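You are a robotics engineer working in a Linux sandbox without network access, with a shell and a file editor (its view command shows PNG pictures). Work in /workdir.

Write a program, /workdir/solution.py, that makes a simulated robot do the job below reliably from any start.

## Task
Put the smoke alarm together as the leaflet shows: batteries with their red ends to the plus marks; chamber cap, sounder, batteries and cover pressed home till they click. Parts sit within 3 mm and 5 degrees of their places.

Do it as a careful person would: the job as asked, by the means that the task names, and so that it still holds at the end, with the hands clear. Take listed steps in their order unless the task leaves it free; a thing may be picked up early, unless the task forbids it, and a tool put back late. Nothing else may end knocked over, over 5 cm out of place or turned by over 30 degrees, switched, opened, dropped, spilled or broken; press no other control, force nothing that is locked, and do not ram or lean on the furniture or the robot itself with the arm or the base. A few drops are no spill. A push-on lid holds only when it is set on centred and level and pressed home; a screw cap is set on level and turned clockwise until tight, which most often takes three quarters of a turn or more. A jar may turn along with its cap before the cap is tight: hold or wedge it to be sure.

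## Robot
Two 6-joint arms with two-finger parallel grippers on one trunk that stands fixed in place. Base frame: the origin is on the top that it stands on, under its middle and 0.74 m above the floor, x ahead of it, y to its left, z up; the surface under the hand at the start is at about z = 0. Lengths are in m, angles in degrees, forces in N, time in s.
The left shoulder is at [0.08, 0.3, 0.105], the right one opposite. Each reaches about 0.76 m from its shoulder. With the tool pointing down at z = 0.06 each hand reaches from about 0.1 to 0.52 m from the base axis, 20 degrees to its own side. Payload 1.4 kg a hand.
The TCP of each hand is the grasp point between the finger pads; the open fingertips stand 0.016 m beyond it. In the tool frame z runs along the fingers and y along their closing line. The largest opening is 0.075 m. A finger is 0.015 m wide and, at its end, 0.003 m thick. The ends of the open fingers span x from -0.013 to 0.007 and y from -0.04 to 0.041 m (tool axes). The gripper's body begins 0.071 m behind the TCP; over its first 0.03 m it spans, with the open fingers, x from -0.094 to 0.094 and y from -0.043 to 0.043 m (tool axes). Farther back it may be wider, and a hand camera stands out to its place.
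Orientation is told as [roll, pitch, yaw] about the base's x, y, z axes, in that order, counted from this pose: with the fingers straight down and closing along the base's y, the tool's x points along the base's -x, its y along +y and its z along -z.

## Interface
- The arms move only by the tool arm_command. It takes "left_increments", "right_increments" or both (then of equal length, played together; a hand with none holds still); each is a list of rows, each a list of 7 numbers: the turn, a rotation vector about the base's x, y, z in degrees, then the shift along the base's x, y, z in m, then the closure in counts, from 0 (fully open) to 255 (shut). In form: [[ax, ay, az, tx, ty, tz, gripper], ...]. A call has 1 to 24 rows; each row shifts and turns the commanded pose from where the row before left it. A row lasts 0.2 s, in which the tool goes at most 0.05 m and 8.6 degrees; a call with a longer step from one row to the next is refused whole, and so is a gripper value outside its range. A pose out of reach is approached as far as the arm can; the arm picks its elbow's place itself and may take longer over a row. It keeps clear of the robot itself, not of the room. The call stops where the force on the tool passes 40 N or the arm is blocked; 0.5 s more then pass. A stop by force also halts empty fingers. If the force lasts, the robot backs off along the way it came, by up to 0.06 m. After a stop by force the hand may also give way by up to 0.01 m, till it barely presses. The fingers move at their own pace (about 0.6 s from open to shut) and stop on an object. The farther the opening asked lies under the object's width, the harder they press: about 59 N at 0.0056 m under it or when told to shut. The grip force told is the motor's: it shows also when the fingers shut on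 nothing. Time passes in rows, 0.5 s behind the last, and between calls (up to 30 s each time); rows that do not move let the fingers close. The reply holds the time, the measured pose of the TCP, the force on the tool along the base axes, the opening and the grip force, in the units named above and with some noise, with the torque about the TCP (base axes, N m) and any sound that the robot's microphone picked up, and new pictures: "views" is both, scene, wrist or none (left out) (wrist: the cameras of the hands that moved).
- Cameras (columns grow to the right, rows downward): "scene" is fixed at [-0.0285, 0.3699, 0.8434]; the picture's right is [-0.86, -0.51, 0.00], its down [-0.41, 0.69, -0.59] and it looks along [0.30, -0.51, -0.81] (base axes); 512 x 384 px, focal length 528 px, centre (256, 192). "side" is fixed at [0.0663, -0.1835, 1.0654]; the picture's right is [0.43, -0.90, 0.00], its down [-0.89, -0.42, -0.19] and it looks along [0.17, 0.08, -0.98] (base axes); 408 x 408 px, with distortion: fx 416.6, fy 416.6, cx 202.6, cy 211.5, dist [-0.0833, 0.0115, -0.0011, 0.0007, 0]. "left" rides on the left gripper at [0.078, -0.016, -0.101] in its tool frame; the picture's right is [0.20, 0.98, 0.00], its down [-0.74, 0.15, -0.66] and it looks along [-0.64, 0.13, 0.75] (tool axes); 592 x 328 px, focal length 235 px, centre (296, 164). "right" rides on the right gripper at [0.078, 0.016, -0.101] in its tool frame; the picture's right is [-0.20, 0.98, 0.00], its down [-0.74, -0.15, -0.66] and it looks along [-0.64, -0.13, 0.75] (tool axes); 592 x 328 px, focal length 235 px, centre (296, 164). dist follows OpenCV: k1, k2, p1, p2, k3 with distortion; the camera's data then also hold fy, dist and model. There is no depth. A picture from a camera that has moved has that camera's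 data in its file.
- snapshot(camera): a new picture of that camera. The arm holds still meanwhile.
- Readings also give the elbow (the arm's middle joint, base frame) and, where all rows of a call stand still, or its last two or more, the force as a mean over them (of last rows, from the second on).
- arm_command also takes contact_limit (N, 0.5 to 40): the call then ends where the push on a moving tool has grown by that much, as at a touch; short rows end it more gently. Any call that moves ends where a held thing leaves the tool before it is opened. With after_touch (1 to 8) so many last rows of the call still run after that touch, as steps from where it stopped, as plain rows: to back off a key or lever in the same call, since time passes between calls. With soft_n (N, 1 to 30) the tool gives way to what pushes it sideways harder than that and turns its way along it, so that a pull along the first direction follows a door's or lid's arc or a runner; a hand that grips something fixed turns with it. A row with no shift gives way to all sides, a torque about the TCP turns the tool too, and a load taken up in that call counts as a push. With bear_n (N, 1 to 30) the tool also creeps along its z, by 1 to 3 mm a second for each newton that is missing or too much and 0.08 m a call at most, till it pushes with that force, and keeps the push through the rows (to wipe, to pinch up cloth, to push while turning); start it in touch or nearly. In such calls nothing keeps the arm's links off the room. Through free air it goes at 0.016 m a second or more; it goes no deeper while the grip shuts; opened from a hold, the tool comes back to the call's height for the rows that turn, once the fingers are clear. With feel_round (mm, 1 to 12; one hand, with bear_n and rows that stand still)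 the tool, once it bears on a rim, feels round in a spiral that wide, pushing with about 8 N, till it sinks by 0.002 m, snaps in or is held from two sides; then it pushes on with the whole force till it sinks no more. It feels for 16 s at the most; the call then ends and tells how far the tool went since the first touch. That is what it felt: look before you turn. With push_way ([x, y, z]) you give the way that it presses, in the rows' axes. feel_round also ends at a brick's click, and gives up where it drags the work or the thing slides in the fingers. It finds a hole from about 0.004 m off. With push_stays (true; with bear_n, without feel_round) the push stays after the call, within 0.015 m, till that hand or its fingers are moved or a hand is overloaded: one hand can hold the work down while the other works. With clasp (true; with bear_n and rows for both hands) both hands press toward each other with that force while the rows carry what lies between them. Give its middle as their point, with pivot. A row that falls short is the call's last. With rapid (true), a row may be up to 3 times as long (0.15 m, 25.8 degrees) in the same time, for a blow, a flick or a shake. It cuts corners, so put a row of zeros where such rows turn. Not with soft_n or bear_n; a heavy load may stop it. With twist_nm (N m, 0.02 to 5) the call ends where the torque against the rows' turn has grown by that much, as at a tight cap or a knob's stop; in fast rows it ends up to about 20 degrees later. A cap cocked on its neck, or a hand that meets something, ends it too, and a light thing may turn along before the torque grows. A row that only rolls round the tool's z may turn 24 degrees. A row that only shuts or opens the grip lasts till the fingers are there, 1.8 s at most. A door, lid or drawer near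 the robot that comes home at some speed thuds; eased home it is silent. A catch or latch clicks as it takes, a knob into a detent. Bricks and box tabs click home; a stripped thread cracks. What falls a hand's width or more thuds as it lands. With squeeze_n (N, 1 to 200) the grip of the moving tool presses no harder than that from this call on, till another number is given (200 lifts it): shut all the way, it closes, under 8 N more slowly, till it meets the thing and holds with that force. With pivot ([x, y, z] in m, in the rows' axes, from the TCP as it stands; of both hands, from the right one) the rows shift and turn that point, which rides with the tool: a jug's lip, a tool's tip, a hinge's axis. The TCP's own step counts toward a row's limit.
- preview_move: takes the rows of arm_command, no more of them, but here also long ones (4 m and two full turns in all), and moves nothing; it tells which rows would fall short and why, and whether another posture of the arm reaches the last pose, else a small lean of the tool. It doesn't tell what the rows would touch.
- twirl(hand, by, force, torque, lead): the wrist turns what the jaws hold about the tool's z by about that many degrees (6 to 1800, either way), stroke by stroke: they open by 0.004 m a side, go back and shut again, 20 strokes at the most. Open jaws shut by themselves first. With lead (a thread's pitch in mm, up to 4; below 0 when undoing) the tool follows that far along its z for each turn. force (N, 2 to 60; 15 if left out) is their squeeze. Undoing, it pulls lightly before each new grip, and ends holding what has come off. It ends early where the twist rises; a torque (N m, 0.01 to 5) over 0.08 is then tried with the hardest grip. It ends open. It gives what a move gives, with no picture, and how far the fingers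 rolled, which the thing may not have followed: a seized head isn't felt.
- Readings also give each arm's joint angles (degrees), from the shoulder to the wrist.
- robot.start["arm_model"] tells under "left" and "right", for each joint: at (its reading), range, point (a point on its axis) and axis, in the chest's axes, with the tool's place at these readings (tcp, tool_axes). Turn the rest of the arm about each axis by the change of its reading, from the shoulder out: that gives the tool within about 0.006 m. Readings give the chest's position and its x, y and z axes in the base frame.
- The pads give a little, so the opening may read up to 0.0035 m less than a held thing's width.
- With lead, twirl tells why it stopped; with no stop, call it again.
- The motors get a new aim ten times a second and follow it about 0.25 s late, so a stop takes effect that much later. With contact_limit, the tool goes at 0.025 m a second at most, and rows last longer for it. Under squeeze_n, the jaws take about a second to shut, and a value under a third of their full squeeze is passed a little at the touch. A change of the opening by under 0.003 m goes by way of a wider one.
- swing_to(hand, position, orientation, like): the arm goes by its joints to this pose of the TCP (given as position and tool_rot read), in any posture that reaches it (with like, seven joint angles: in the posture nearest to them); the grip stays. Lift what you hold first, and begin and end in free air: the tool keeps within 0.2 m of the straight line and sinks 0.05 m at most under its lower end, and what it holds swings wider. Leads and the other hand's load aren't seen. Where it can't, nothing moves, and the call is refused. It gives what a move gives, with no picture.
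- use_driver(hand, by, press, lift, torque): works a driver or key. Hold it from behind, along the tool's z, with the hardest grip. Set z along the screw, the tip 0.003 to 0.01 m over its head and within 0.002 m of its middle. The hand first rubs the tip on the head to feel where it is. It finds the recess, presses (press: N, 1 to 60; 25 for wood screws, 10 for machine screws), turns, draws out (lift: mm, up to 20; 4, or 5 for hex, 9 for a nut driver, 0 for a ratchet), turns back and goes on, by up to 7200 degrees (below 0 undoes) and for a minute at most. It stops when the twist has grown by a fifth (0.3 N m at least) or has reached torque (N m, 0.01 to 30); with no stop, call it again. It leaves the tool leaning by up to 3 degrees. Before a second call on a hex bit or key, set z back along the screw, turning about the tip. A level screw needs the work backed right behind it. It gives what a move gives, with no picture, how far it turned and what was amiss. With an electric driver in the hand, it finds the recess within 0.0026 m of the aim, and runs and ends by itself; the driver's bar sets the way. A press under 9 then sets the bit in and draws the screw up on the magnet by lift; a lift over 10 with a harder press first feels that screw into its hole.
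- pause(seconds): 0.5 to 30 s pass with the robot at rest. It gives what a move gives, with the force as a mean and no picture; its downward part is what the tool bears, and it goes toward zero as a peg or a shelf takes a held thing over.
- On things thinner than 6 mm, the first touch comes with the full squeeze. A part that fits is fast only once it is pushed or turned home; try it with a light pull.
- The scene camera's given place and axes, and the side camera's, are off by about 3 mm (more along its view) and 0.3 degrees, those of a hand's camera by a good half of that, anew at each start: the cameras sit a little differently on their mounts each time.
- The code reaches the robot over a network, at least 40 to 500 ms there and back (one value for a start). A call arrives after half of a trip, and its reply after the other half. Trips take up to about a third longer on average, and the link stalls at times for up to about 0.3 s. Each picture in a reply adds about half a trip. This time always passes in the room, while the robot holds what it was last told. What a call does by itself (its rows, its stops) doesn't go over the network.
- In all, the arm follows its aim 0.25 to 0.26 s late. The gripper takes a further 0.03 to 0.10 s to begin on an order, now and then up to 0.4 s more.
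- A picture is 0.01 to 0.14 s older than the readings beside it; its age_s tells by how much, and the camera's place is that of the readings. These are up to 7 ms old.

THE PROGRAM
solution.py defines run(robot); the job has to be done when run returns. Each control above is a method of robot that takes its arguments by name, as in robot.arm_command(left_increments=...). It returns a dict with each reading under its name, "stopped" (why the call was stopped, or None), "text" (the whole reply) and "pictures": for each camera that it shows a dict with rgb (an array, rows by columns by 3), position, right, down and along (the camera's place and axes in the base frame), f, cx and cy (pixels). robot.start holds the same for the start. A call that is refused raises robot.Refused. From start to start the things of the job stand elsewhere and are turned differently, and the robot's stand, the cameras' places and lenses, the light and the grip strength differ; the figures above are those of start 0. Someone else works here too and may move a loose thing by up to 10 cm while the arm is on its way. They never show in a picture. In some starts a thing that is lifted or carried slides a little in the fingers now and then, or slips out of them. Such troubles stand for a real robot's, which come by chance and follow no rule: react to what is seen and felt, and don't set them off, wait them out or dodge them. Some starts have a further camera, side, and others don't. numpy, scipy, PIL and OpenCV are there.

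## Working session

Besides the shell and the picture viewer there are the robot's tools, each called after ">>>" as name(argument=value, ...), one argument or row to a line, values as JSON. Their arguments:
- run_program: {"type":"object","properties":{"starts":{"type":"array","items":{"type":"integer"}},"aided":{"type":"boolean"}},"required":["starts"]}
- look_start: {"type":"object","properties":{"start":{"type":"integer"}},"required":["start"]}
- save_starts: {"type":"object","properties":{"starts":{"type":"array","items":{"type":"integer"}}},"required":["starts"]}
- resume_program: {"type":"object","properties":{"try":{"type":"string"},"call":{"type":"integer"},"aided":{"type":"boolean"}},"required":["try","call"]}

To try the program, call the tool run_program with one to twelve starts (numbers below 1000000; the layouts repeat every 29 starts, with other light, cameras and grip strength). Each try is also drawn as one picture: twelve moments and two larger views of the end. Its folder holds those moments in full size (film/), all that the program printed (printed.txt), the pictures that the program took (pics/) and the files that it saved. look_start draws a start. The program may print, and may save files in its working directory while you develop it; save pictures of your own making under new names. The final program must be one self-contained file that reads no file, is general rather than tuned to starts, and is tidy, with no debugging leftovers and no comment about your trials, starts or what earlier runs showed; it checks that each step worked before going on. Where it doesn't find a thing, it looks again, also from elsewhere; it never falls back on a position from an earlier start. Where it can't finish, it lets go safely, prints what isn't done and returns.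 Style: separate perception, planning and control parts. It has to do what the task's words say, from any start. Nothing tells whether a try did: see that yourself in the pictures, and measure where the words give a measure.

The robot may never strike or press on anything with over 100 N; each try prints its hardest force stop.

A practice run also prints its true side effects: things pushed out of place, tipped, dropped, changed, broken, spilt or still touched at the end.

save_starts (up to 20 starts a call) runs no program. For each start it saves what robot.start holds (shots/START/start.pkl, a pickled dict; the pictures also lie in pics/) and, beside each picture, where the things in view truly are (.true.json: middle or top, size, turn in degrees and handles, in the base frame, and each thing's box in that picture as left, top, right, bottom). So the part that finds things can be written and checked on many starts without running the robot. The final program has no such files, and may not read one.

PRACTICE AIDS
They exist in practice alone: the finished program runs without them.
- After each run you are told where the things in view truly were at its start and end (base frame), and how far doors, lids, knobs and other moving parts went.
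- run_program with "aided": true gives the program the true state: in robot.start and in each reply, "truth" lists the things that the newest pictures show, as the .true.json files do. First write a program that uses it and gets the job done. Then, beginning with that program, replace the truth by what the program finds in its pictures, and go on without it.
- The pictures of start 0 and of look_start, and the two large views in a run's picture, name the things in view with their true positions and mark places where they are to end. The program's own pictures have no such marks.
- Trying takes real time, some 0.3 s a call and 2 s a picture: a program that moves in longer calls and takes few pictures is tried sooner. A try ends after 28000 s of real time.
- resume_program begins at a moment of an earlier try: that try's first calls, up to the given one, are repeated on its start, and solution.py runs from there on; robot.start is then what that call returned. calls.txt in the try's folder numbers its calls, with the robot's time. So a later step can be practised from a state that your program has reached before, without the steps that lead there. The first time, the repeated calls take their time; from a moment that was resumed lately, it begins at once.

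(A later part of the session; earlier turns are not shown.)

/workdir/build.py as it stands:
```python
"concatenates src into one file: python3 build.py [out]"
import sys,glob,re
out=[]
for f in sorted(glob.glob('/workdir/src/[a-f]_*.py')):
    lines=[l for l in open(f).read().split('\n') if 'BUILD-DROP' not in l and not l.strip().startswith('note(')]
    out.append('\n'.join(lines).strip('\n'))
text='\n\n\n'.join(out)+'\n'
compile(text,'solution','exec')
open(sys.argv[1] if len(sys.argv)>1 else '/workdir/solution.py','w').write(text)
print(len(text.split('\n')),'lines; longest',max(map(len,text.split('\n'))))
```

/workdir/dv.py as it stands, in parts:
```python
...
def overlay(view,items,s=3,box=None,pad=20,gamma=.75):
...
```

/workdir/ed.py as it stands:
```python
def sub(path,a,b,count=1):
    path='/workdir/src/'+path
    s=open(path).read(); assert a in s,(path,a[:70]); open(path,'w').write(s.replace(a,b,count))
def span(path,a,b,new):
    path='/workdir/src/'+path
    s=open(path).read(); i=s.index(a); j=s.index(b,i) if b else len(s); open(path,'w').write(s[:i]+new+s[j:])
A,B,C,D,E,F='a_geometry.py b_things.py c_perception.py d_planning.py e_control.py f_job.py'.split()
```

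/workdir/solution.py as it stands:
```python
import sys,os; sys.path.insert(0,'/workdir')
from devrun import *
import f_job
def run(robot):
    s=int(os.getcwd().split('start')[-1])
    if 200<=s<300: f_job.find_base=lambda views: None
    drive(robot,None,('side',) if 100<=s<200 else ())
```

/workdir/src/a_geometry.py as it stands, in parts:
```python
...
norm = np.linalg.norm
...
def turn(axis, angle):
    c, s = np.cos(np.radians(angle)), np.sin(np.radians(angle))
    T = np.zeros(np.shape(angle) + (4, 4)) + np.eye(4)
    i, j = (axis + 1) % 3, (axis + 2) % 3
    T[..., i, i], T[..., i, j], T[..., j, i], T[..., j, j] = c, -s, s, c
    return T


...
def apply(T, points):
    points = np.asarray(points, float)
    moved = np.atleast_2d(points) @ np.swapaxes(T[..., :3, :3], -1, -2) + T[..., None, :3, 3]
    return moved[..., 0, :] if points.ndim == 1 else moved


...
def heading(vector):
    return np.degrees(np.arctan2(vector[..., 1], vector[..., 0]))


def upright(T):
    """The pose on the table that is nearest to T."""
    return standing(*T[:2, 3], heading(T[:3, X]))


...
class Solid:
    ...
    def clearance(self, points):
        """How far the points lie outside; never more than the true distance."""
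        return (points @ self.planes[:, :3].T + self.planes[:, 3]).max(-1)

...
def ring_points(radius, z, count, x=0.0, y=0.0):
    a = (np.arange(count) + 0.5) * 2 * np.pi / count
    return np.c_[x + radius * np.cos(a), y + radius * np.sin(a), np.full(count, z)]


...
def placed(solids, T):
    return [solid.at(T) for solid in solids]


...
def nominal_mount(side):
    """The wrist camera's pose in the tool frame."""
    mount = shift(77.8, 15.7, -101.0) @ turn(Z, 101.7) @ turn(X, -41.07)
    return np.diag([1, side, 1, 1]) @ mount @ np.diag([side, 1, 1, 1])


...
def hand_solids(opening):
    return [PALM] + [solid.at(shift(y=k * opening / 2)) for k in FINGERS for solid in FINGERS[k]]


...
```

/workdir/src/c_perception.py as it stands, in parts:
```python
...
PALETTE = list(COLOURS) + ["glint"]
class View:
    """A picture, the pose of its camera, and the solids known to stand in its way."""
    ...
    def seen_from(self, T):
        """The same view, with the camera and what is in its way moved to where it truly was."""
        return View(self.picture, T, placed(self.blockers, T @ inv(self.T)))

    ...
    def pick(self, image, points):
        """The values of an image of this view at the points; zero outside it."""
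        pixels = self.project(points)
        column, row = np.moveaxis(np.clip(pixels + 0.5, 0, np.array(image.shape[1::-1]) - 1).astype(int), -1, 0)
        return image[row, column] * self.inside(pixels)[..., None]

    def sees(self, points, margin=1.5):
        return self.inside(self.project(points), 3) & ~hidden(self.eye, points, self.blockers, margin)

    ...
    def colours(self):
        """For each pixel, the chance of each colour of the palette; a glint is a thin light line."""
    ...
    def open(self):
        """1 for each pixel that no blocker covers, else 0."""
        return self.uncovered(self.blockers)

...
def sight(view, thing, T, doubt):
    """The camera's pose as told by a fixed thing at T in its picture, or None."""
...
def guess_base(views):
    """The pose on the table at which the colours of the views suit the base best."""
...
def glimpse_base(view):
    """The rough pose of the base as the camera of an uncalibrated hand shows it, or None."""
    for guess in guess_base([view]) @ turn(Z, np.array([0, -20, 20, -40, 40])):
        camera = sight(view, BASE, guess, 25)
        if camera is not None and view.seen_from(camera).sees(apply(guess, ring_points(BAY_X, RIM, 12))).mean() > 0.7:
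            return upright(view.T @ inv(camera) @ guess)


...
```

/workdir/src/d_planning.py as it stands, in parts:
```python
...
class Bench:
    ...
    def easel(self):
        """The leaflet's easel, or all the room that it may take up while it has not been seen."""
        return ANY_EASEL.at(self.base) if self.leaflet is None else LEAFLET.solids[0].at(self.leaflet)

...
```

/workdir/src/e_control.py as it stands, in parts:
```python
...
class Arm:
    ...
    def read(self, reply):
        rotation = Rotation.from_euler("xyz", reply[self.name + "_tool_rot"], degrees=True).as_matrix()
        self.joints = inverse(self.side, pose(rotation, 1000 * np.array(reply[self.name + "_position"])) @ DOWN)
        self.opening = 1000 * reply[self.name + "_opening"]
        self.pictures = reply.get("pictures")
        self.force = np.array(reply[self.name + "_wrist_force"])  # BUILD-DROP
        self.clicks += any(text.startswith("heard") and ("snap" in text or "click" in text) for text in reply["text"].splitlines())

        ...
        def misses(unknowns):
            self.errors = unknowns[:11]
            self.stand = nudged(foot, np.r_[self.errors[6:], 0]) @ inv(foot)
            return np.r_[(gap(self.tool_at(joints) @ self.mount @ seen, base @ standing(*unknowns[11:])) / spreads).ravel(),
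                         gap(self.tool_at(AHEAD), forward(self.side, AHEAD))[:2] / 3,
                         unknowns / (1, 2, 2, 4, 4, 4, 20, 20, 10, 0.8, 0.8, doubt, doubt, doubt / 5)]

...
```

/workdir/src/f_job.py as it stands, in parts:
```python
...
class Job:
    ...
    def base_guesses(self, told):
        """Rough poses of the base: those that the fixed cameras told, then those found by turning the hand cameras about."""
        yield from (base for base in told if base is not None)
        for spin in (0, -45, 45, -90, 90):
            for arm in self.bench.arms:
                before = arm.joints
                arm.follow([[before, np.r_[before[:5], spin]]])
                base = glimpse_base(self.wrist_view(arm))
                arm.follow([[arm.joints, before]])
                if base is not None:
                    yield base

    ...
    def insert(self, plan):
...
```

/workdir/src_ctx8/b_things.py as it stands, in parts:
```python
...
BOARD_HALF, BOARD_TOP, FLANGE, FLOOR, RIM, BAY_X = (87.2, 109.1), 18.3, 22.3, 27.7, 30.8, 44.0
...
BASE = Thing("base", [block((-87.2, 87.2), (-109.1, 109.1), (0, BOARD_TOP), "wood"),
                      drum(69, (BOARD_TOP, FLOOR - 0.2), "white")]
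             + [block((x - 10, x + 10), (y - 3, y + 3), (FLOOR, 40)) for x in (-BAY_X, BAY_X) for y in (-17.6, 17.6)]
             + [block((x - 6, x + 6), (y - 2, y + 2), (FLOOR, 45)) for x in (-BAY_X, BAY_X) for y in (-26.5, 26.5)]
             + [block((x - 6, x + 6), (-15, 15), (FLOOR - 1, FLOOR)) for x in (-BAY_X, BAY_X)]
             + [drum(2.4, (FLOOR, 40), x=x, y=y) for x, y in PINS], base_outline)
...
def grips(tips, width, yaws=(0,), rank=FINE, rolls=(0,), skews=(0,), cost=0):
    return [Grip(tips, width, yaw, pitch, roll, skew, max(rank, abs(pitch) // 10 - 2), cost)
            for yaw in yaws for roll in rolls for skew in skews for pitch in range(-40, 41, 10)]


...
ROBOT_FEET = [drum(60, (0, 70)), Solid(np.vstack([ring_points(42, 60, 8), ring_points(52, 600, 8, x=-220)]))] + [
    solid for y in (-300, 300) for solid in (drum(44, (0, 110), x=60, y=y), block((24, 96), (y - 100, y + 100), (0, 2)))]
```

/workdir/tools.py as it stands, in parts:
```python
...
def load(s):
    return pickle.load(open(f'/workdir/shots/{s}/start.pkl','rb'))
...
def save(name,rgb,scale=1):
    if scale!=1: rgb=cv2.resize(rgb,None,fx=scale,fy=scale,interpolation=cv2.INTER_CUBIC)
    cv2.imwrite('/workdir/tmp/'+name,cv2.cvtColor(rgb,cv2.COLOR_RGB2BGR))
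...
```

```bash
cd /workdir && for f in runs/019_start4 runs/024_start5 runs/024_start7 runs/032_start336; do echo $f; grep -n -i -B4 -A6 "slipped\|left the tool\|leaves" $f/dev.txt | cut -c1-220 | head -24; done
```

```text
runs/019_start4
213-267 look battery [-0.22 -0.41  1.09 -0.05  0.12  0.65] 0.94 
214-269 look battery [ 0.32  0.52 -0.37 -0.02  0.06 -0.07] 0.94 
215-271 look battery [-0.33  0.52 -0.21 -0.04  0.09  0.29] 0.94 
216-275  hold [-0.31 -0.34 -0.17 -0.    0.14 -0.04] 1.00 at [ 2.85 -0.24 17.83] open 13.3 true [-186.2   30.8   25. ] yaw 21.0 tilt 1
217:   ! 276 arm_command stopped in row 10 (right hand): the held thing left the tool; the commanded pose is now the measured one ['stopped in row 10 (right hand): the held thing left the tool; the commanded pose is now 
218-276 Setback: the right arm was stopped on its way
219-280 t=416 cpu=62 PLAN right battery final from [-171.   29.   -0.] to [-44.   1.  30.] merit 8.6 open 38 tips [0.  0.  2.5] cost 3.0
220-282 stock hover battery:10/1(t0.8,d4) cover:11(t0.9,d17) rest:10(t0.8,d7) leaflet:?
221-282 look battery [-0.43  0.34  0.76 -0.    0.01  0.89] 0.97 
222-284 look battery [ 0.13  0.51  0.95 -0.03  0.12  0.08] 0.96 
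223-286 look battery [-0.52  0.55 -0.65 -0.04  0.16  0.35] 0.96 
runs/024_start5
222-294 look cover [-0.96 -2.16  7.29 -1.26  0.33  0.  ] 0.91 
223-296 look cover [-0.01  0.23  0.52 -0.16 -0.02  0.  ] 0.91 
224-298 look cover [ 1.04  0.58 -0.14 -0.05  0.06 -0.  ] 0.90 
225-304  hold [-1.22  0.8   0.52 -0.08 -0.06 -0.  ] 0.94 at [-6.37  0.49 57.25] open 52.2 true [-110.4 -345.3   41. ] yaw -123.0 tilt 0
226:   ! 305 arm_command stopped in row 7 (left hand): the held thing left the tool; the commanded pose is now the measured one ['stopped in row 7 (left hand): the held thing left the tool; the commanded pose is now the 
227-305 Setback: the left arm was stopped on its way
228-313 stock seek cover:4(t0.6,d14) rest:7(t0.8,d5) leaflet:?
229-313 t=556 cpu=107 PLAN left cover final from [-107. -349.   -0.] to [ 0.  0. 22.] merit 18.9 open 75 tips [ 0.  0. 42.] cost 0.0
230-315 stock hover cover:2(t0.6,d4) rest:7(t0.8,d5) leaflet:?
231-315 look cover [-4.15 -0.83  7.1  -1.03  0.38  0.  ] 0.92 
232-317 look cover [-2.01 -1.52  0.9  -0.32 -0.06  0.  ] 0.93 
runs/024_start7
237-341 stock hover cover:6(t0.9,d4) rest:5(t0.9,d4) leaflet:?
238-341 look cover [ 0.24  0.23  1.92 -0.21  0.09 -0.  ] 0.95 
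239-343 look cover [ 0.42  0.04 -0.32  0.01 -0.07  0.  ] 0.94 
240-345 look cover [ 0.53  0.79  0.09  0.14 -0.07  0.  ] 0.92 
241:353 Setback: the cover slipped out of the fingers
242-361 stock seek cover:None rest:5(t0.9,d4) leaflet:?
243-365 stock seek cover:None rest:5(t0.9,d4) leaflet:?
244-369 stock seek cover:2(t0.6,d4) rest:4(t0.9,d4) leaflet:?
245-369 t=683 cpu=131 PLAN left cover final from [-102. -344.   -0.] to [ 0.  0. 22.] merit 18.3 open 75 tips [ 0.  0. 42.] cost 0.0
246-371 stock hover cover:4(t0.7,d4) rest:4(t0.9,d4) leaflet:?
247-371 look cover [-1.   -1.46  1.79 -0.25  0.08  0.  ] 0.96 
runs/032_start336
228-342 look cover [ 3.97  1.43  6.36 -1.19 -0.66  0.  ] 0.91 
229-345 look cover [-0.24  2.36 -0.78  0.01  0.32 -0.  ] 0.93 
230-347 look cover [ 0.59 -0.22  0.57 -0.28 -0.1   0.  ] 0.88 
231-356  hold [-2.43  1.   -0.59 -0.07 -0.05 -0.  ] 0.81 at [ 0.44 -0.66 57.45] open 52.5 true [ 217.5 -287.2   48. ] yaw -123.0 tilt 2
232:   ! 358 arm_command stopped in row 14 (right hand): the held thing left the tool; the commanded pose is now the measured one ['stopped in row 14 (right hand): the held thing left the tool; the commanded pose is now 
233-358 Setback: the right arm was stopped on its way 
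234-362 t=563 cpu=85 PLAN right cover final from [ 173. -259.    0.] to [ 0. -0. 22.] merit 20.0 open 75 tips [ 0.  0. 42.] cost 0.0
235-365 stock hover cover:3(t0.8,d4) rest:1(t0.8,d5) leaflet:6
236-365 look cover [ 1.1   1.13  4.63 -1.08 -0.59 -0.  ] 0.93 
237-367 look cover [ 0.14  0.24 -0.26 -0.18  0.02 -0.  ] 0.89 
238-369 look cover [-0.07  0.04  0.51 -0.34 -0.14 -0.  ] 0.81 
```

>>> run_program(
  starts=[211,212,213,214,203,220],
  aided=true,
)

```text
start 211: the program ran to its end; ended at 594 s after 374 calls; force stops 0; side effects: none; picture: runs/038_start211/film.png
truly, at the start (base frame, m): circuit board middle [0.391, 0.221, 0.013], turned -151.0 degrees; insect screen middle [0.433, 0.075, 0.005], turned 120.0 degrees; red test plunger middle [0.22, 0.217, 0.022], turned -91.0 degrees; chamber cap middle [0.326, 0.11, 0.006], turned -139.0 degrees; sounder middle [0.113, -0.036, 0.008], turned 3.0 degrees; blue battery middle [0.444, -0.308, 0.007], turned -124.0 degrees; blue battery middle [0.108, -0.128, 0.007], turned 154.0 degrees; alarm cover middle [0.313, -0.44, 0.027], turned -23.0 degrees; battery rest middle [0.265, -0.275, 0.006], turned -90.0 degrees; leaflet middle [0.6, -0.031, 0.133], turned -95.0 degrees
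truly, at the end (base frame, m): circuit board middle [0.321, -0.091, 0.043], turned -90.0 degrees; insect screen middle [0.321, -0.122, 0.042], turned 136.0 degrees; red test plunger middle [0.32, -0.091, 0.058], turned -136.0 degrees; chamber cap middle [0.321, -0.123, 0.053], turned 87.0 degrees; sounder middle [0.321, -0.059, 0.04], turned -26.0 degrees; blue battery middle [0.364, -0.09, 0.037], turned -90.0 degrees; blue battery middle [0.276, -0.09, 0.037], turned -90.0 degrees; alarm cover middle [0.32, -0.09, 0.049], turned 68.0 degrees; battery rest middle [0.265, -0.275, 0.006], turned -90.0 degrees

start 212: the program ran to its end; ended at 703 s after 404 calls; force stops 0; side effects: none; picture: runs/038_start212/film.png
truly, at the start (base frame, m): circuit board middle [0.161, 0.153, 0.013], turned -129.0 degrees; insect screen middle [0.295, 0.195, 0.005], turned 163.0 degrees; red test plunger middle [0.249, 0.293, 0.022], turned -24.0 degrees; chamber cap middle [0.397, 0.113, 0.006], turned 151.0 degrees; sounder middle [0.392, -0.249, 0.008], turned 65.0 degrees; blue battery middle [0.442, -0.24, 0.007], turned -104.0 degrees; blue battery middle [0.154, -0.021, 0.007], turned 61.0 degrees; alarm cover middle [0.432, -0.52, 0.027], turned 161.0 degrees; battery rest middle [0.265, -0.275, 0.006], turned -90.0 degrees; leaflet middle [0.591, -0.14, 0.133], turned -89.0 degrees
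truly, at the end (base frame, m): circuit board middle [0.321, -0.091, 0.043], turned -90.0 degrees; insect screen middle [0.32, -0.123, 0.042], turned 89.0 degrees; red test plunger middle [0.32, -0.09, 0.058], turned -119.0 degrees; chamber cap middle [0.321, -0.123, 0.053], turned 137.0 degrees; sounder middle [0.321, -0.059, 0.04], turned 95.0 degrees; blue battery middle [0.364, -0.09, 0.037], turned -90.0 degrees; blue battery middle [0.276, -0.09, 0.037], turned -91.0 degrees; alarm cover middle [0.32, -0.09, 0.049], turned 147.0 degrees; battery rest middle [0.265, -0.275, 0.006], turned -90.0 degrees; leaflet middle [0.591, -0.14, 0.133], turned -89.0 degrees

start 213: the program ran to its end; ended at 501 s after 310 calls; force stops 0; side effects: none; picture: runs/038_start213/film.png
truly, at the start (base frame, m): circuit board middle [0.218, 0.448, 0.013], turned 26.0 degrees; insect screen middle [0.279, 0.357, 0.005], turned 91.0 degrees; red test plunger middle [0.44, 0.423, 0.022], turned 62.0 degrees; chamber cap middle [0.416, 0.351, 0.006], turned -22.0 degrees; sounder middle [0.435, 0.262, 0.008], turned 80.0 degrees; blue battery middle [0.176, 0.334, 0.007], turned 135.0 degrees; blue battery middle [0.136, 0.03, 0.007], turned -4.0 degrees; alarm cover middle [0.318, -0.146, 0.027], turned 178.0 degrees; leaflet middle [0.577, 0.119, 0.133], turned -93.0 degrees; battery rest middle [0.265, 0.025, 0.006], turned -90.0 degrees; white pizza box lid flap middle [0.21, -0.682, 0.002], turned to 0.0 degrees (shut 90.0, open 0.0)
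truly, at the end (base frame, m): red test plunger middle [0.32, 0.21, 0.058], turned -44.0 degrees; blue battery middle [0.276, 0.21, 0.037], turned -90.0 degrees; alarm cover middle [0.32, 0.21, 0.049], turned -153.0 degrees; battery rest middle [0.265, 0.025, 0.006], turned -90.0 degrees; white pizza box lid flap middle [0.21, -0.682, 0.002], turned to 0.0 degrees (shut 90.0, open 0.0); leaflet middle [0.577, 0.119, 0.133], turned -93.0 degrees
truly, parts that move: white pizza box lid flap turns from 90 (shut) to 0 (open) degrees: 0 at the start, 0 to 0 on the way, 0 at the end

start 214: the program ran to its end; ended at 633 s after 377 calls; force stops 0; side effects: none; picture: runs/038_start214/film.png
truly, at the start (base frame, m): circuit board middle [0.135, 0.179, 0.013], turned -10.0 degrees; insect screen middle [0.187, -0.104, 0.005], turned -2.0 degrees; red test plunger middle [0.451, -0.224, 0.022], turned 34.0 degrees; chamber cap middle [0.353, 0.011, 0.006], turned -23.0 degrees; sounder middle [0.366, 0.179, 0.008], turned 72.0 degrees; blue battery middle [0.192, -0.173, 0.007], turned 91.0 degrees; blue battery middle [0.355, -0.452, 0.007], turned -104.0 degrees; alarm cover middle [0.392, -0.624, 0.027], turned 14.0 degrees; battery rest middle [0.265, -0.425, 0.006], turned -90.0 degrees; leaflet middle [0.608, -0.164, 0.133], turned -86.0 degrees
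truly, at the end (base frame, m): circuit board middle [0.321, -0.241, 0.043], turned -90.0 degrees; insect screen middle [0.321, -0.274, 0.042], turned -92.0 degrees; red test plunger middle [0.32, -0.241, 0.058], turned 80.0 degrees; sounder middle [0.321, -0.209, 0.04], turned 12.0 degrees; blue battery middle [0.364, -0.24, 0.037], turned -90.0 degrees; blue battery middle [0.276, -0.24, 0.038], turned -90.0 degrees; alarm cover middle [0.32, -0.24, 0.049], turned -136.0 degrees; battery rest middle [0.265, -0.425, 0.006], turned -90.0 degrees

start 203: the program ran to its end; ended at 120 s after 35 calls; force stops 0; side effects: none; picture: runs/038_start203/film.png
truly, at the start (base frame, m): circuit board middle [0.252, -0.23, 0.013], turned 44.0 degrees; insect screen middle [0.095, -0.014, 0.005], turned 168.0 degrees; red test plunger middle [0.225, 0.164, 0.022], turned -65.0 degrees; chamber cap middle [0.202, 0.113, 0.006], turned 44.0 degrees; sounder middle [0.397, 0.027, 0.008], turned -58.0 degrees; blue battery middle [0.286, -0.334, 0.007], turned 104.0 degrees; blue battery middle [0.531, -0.083, 0.007], turned 51.0 degrees; alarm cover middle [0.594, -0.237, 0.027], turned 132.0 degrees; battery rest middle [0.382, -0.219, 0.006], turned -45.0 degrees; leaflet middle [0.529, 0.136, 0.133], turned -46.0 degrees
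truly, at the end (base frame, m): circuit board middle [0.252, -0.23, 0.013], turned 44.0 degrees; insect screen middle [0.095, -0.014, 0.005], turned 168.0 degrees; red test plunger middle [0.225, 0.164, 0.022], turned -65.0 degrees; chamber cap middle [0.202, 0.113, 0.006], turned 44.0 degrees; sounder middle [0.397, 0.027, 0.008], turned -58.0 degrees; blue battery middle [0.286, -0.334, 0.007], turned 104.0 degrees; blue battery middle [0.531, -0.083, 0.007], turned 51.0 degrees; alarm cover middle [0.594, -0.237, 0.027], turned 132.0 degrees; battery rest middle [0.382, -0.219, 0.006], turned -45.0 degrees; leaflet middle [0.529, 0.136, 0.133], turned -46.0 degrees
Setback: the base of the alarm cannot be seen.
Setback: the base of the alarm cannot be seen.
Setback: the base of the alarm cannot be seen.
Setback: the base of the alarm cannot be seen.
Setback: the base of the alarm cannot be seen.
Setback: the base of the alarm cannot be seen.
FAILED a_geometry.Setback: the base could not be made out

start 220: the program ran to its end; ended at 778 s after 432 calls; force stops 0; side effects: none; picture: runs/038_start220/film.png
truly, at the start (base frame, m): circuit board middle [0.239, 0.163, 0.013], turned 124.0 degrees; insect screen middle [0.444, -0.072, 0.005], turned 49.0 degrees; red test plunger middle [0.392, -0.004, 0.022], turned -136.0 degrees; chamber cap middle [0.379, 0.238, 0.006], turned -56.0 degrees; sounder middle [0.308, -0.013, 0.008], turned -71.0 degrees; blue battery middle [0.133, -0.308, 0.007], turned 94.0 degrees; blue battery middle [0.162, -0.134, 0.007], turned 124.0 degrees; alarm cover middle [0.531, -0.474, 0.027], turned -123.0 degrees; battery rest middle [0.265, -0.375, 0.006], turned -90.0 degrees; leaflet middle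 [0.604, -0.141, 0.133], turned -86.0 degrees
truly, at the end (base frame, m): circuit board middle [0.321, -0.191, 0.043], turned -90.0 degrees; insect screen middle [0.321, -0.222, 0.042], turned 34.0 degrees; red test plunger middle [0.321, -0.191, 0.058], turned -106.0 degrees; chamber cap middle [0.321, -0.223, 0.053], turned -176.0 degrees; sounder middle [0.321, -0.159, 0.04], turned -85.0 degrees; blue battery middle [0.276, -0.19, 0.038], turned -90.0 degrees; blue battery middle [0.364, -0.19, 0.037], turned -90.0 degrees; alarm cover middle [0.32, -0.19, 0.049], turned -153.0 degrees; battery rest middle [0.265, -0.375, 0.006], turned -90.0 degrees
```

```bash
cd /workdir && ls runs/038_start203/pics/*_{left,right}.png && cat > r14.py <<'E'
import os;os.chdir('/workdir/tmp')
import sys;sys.path.insert(0,'/workdir')
from devrun import *
from PIL import Image
def pic(p):
    j=json.load(open(p+'.json'));j['rgb']=np.array(Image.open(p+'.png').convert('RGB'));return j
ims=[]
for f in sorted(glob.glob('/workdir/runs/038_start203/pics/*_left.png')+glob.glob('/workdir/runs/038_start203/pics/*_right.png'))[2:]:
    p=pic(f[:-4]);side=-1 if 'left' in f else 1
    v=View(p);tool=v.T@inv(nominal_mount(side));v=View(p,v.T,placed(hand_solids(75),tool));g=guess_base([v])
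    out=[]
    for guess in g@turn(Z,np.array([0,-20,20,-40,40])):
        c=sight(v,BASE,guess,25)
        if c is not None: b=upright(v.T@inv(c)@guess);out.append((b[:2,3].round(),round(heading(b[:3,0])),v.seen_from(c).sees(apply(guess, ring_points(BAY_X, RIM, 12))).mean().round(2)))
    print(f[-13:],'guess',g[:2,3],heading(g[:3,0]).round(),out)
    ims.append(overlay(v,[(BASE,g)],1))
ims=ims[:10]
Image.fromarray(np.vstack([np.hstack(ims[k:k+2]) for k in range(0,len(ims),2)])).save('/workdir/tmp/a.png')
E
rm -f tmp/a.png; python3 r14.py
```

```text
runs/038_start203/pics/000_left.png
runs/038_start203/pics/000_right.png
runs/038_start203/pics/006_left.png
runs/038_start203/pics/010_right.png
runs/038_start203/pics/014_left.png
runs/038_start203/pics/018_right.png
runs/038_start203/pics/022_left.png
runs/038_start203/pics/026_right.png
runs/038_start203/pics/030_left.png
runs/038_start203/pics/034_right.png
runs/038_start203/pics/038_left.png
runs/038_start203/pics/042_right.png
/006_left.png guess [339.29 -16.8 ] -53.0 []
010_right.png guess [267.84 -38.21] 56.0 [(array([268., -41.]), 51, np.float64(0.58)), (array([268., -41.]), 51, np.float64(0.58))]
/014_left.png guess [417.62 255.32] -21.0 []
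018_right.png guess [266.91 -40.12] 49.0 [(array([269., -42.]), 51, np.float64(0.08)), (array([269., -43.]), 51, np.float64(0.08)), (array([268., -42.]), 51, np.float64(0.08))]
/022_left.png guess [417.42 247.62] -59.0 []
026_right.png guess [ 127.71 -474.3 ] -90.0 []
/030_left.png guess [332.14  -9.7 ] 2.0 []
034_right.png guess [273.65 -31.2 ] 49.0 []
/038_left.png guess [410.99 250.78] -75.0 []
042_right.png guess [ 153.89 -481.58] 47.0 []
```

View /workdir/tmp/a.png

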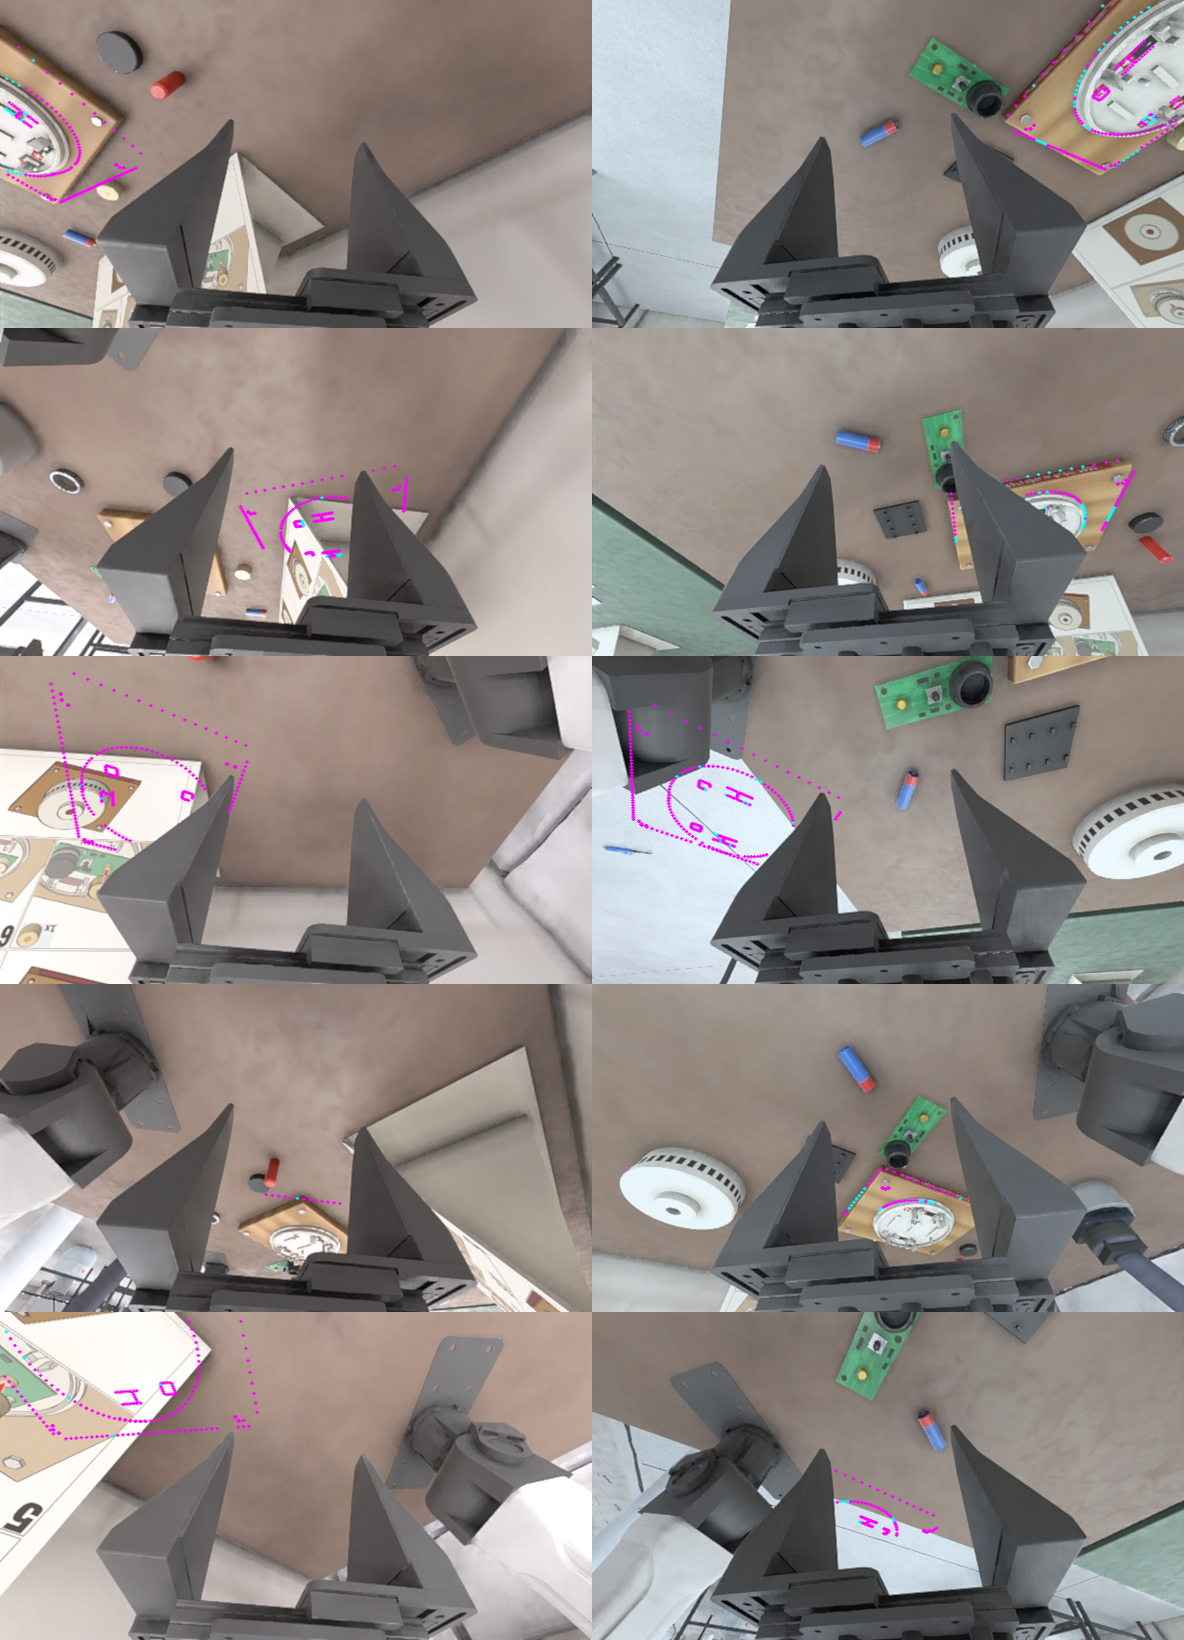

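```bash
cd /workdir && python3 - <<'E'
from ed import *
sub(C,'ring_points(BAY_X, RIM, 12))).mean() > 0.7','ring_points(BAY_X, RIM, 12))).mean() > 0.3')
sub(F,'for spin in (0, -45, 45, -90, 90):','for spin in (0, -15, -30, -75, -100, 30, 75):')
E
python3 build.py && cat > lint.py <<'E'
import ast,re,collections
src=open('/workdir/solution.py').read();t=ast.parse(src)
used=collections.Counter(re.findall(r'[A-Za-z_]\w*',src))
for n in ast.walk(t):
    if isinstance(n,(ast.FunctionDef,ast.ClassDef)) and used[n.name]<2: print('unused def',n.name)
    if isinstance(n,ast.Name) and isinstance(n.ctx,ast.Store) and used[n.id]<2: print('unused name',n.id)
    if isinstance(n,ast.Attribute) and isinstance(n.ctx,ast.Store):
        if not any(isinstance(m,ast.Attribute) and m.attr==n.attr and isinstance(m.ctx,ast.Load) for m in ast.walk(t)): print('write-only attr',n.attr)
    if isinstance(n,ast.FunctionDef):
        st={m.id for m in ast.walk(n) if isinstance(m,ast.Name) and isinstance(m.ctx,ast.Store)}|{a.arg for a in n.args.args}
        ld={m.id for m in ast.walk(n) if isinstance(m,ast.Name) and isinstance(m.ctx,ast.Load)}
        if st-ld-{'_','self'}: print('unused local',n.name,st-ld-{'_','self'})
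top=collections.Counter(n.name for n in t.body if isinstance(n,(ast.FunctionDef,ast.ClassDef)));print([k for k,v in top.items() if v>1])
print([(i+1,len(l)) for i,l in enumerate(src.split('\n')) if len(l)>132])
E
python3 lint.py; grep -n "note\b\|BUILD\|open(" solution.py | head
```

```text
2018 lines; longest 143
unused local fingers_outline {'eye'}
unused local leaflet_outline {'eye'}
unused def run
[]
[(490, 135), (922, 134), (1135, 135), (1287, 133), (1303, 135), (1742, 143)]
691:    def open(self):
```

```bash
cd /workdir && for n in 490 922 1135 1287 1303 1742; do sed -n ${n}p solution.py; done
```

```text
           lambda eye: silhouette(18.9, (0, 10.75), eye, 60, (1.4, 0.6, -2)), grips((0, 0, 3.5), 38), lead_in=10, catch=5, clicks=True)
    levels = view.pick(np.dstack([view.colours[..., PALETTE.index(colour)], 1 - view.colours[..., 0]]) * view.open[..., None], places)
    return np.vstack([np.c_[apply(T, inner + (0, 0, 9.5)), np.full(len(inner), 10.5)], np.c_[apply(T, points), np.zeros(len(points))]])
    return spots[np.min([solid.clearance(spots) for solid in placed(BASE.solids, bench.base) + ROBOT_FEET + [bench.easel()]], 0) > 0]
    options = [joints for target in targets for joints in random.permutation(viewpoints(bench, arm, target, (220, 280, 350), 18))[:15]]
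        weights = 1 + sum(30 * np.exp(-(norm((spots - miss[:3, 3])[:, :2], axis=1) / 130) ** 2) for miss in item.misses[-1:]) + 0 * spots[:, X]
```

```bash
cd /workdir && python3 - <<'E'
from ed import *
sub(B,'(1.4, 0.6, -2)), grips((0, 0, 3.5), 38), lead_in','(1.4, 0.6, -2)),\n           grips((0, 0, 3.5), 38), lead_in')
sub(C,'''    levels = view.pick(np.dstack([view.colours[..., PALETTE.index(colour)], 1 - view.colours[..., 0]]) * view.open[..., None], places)
''','''    chances = np.dstack([view.colours[..., PALETTE.index(colour)], 1 - view.colours[..., 0]])
    levels = view.pick(chances * view.open[..., None], places)
''')
sub(D,'np.full(len(inner), 10.5)], np.c_[apply','np.full(len(inner), 10.5)],\n                      np.c_[apply')
sub(D,'''    return spots[np.min([solid.clearance(spots) for solid in placed(BASE.solids, bench.base) + ROBOT_FEET + [bench.easel()]], 0) > 0]
''','''    fixtures = placed(BASE.solids, bench.base) + ROBOT_FEET + [bench.easel()]
    return spots[np.min([solid.clearance(spots) for solid in fixtures], 0) > 0]
''')
sub(D,'for target in targets for joints in random','for target in targets\n               for joints in random')
sub(F,'''        weights = 1 + sum(30 * np.exp(-(norm((spots - miss[:3, 3])[:, :2], axis=1) / 130) ** 2) for miss in item.misses[-1:]) + 0 * spots[:, X]
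''','''        weights = np.ones(len(spots))
        if item.misses:
            weights += 30 * np.exp(-(norm(spots[:, :2] - item.misses[-1][:2, 3], axis=1) / 130) ** 2)
''')
E
python3 build.py && python3 lint.py && cp solution.py tmp/built_v2.py && rm -rf src_ctx10 && cp -r src src_ctx10
```

```text
2025 lines; longest 131
unused local fingers_outline {'eye'}
unused local leaflet_outline {'eye'}
unused def run
[]
[]
```

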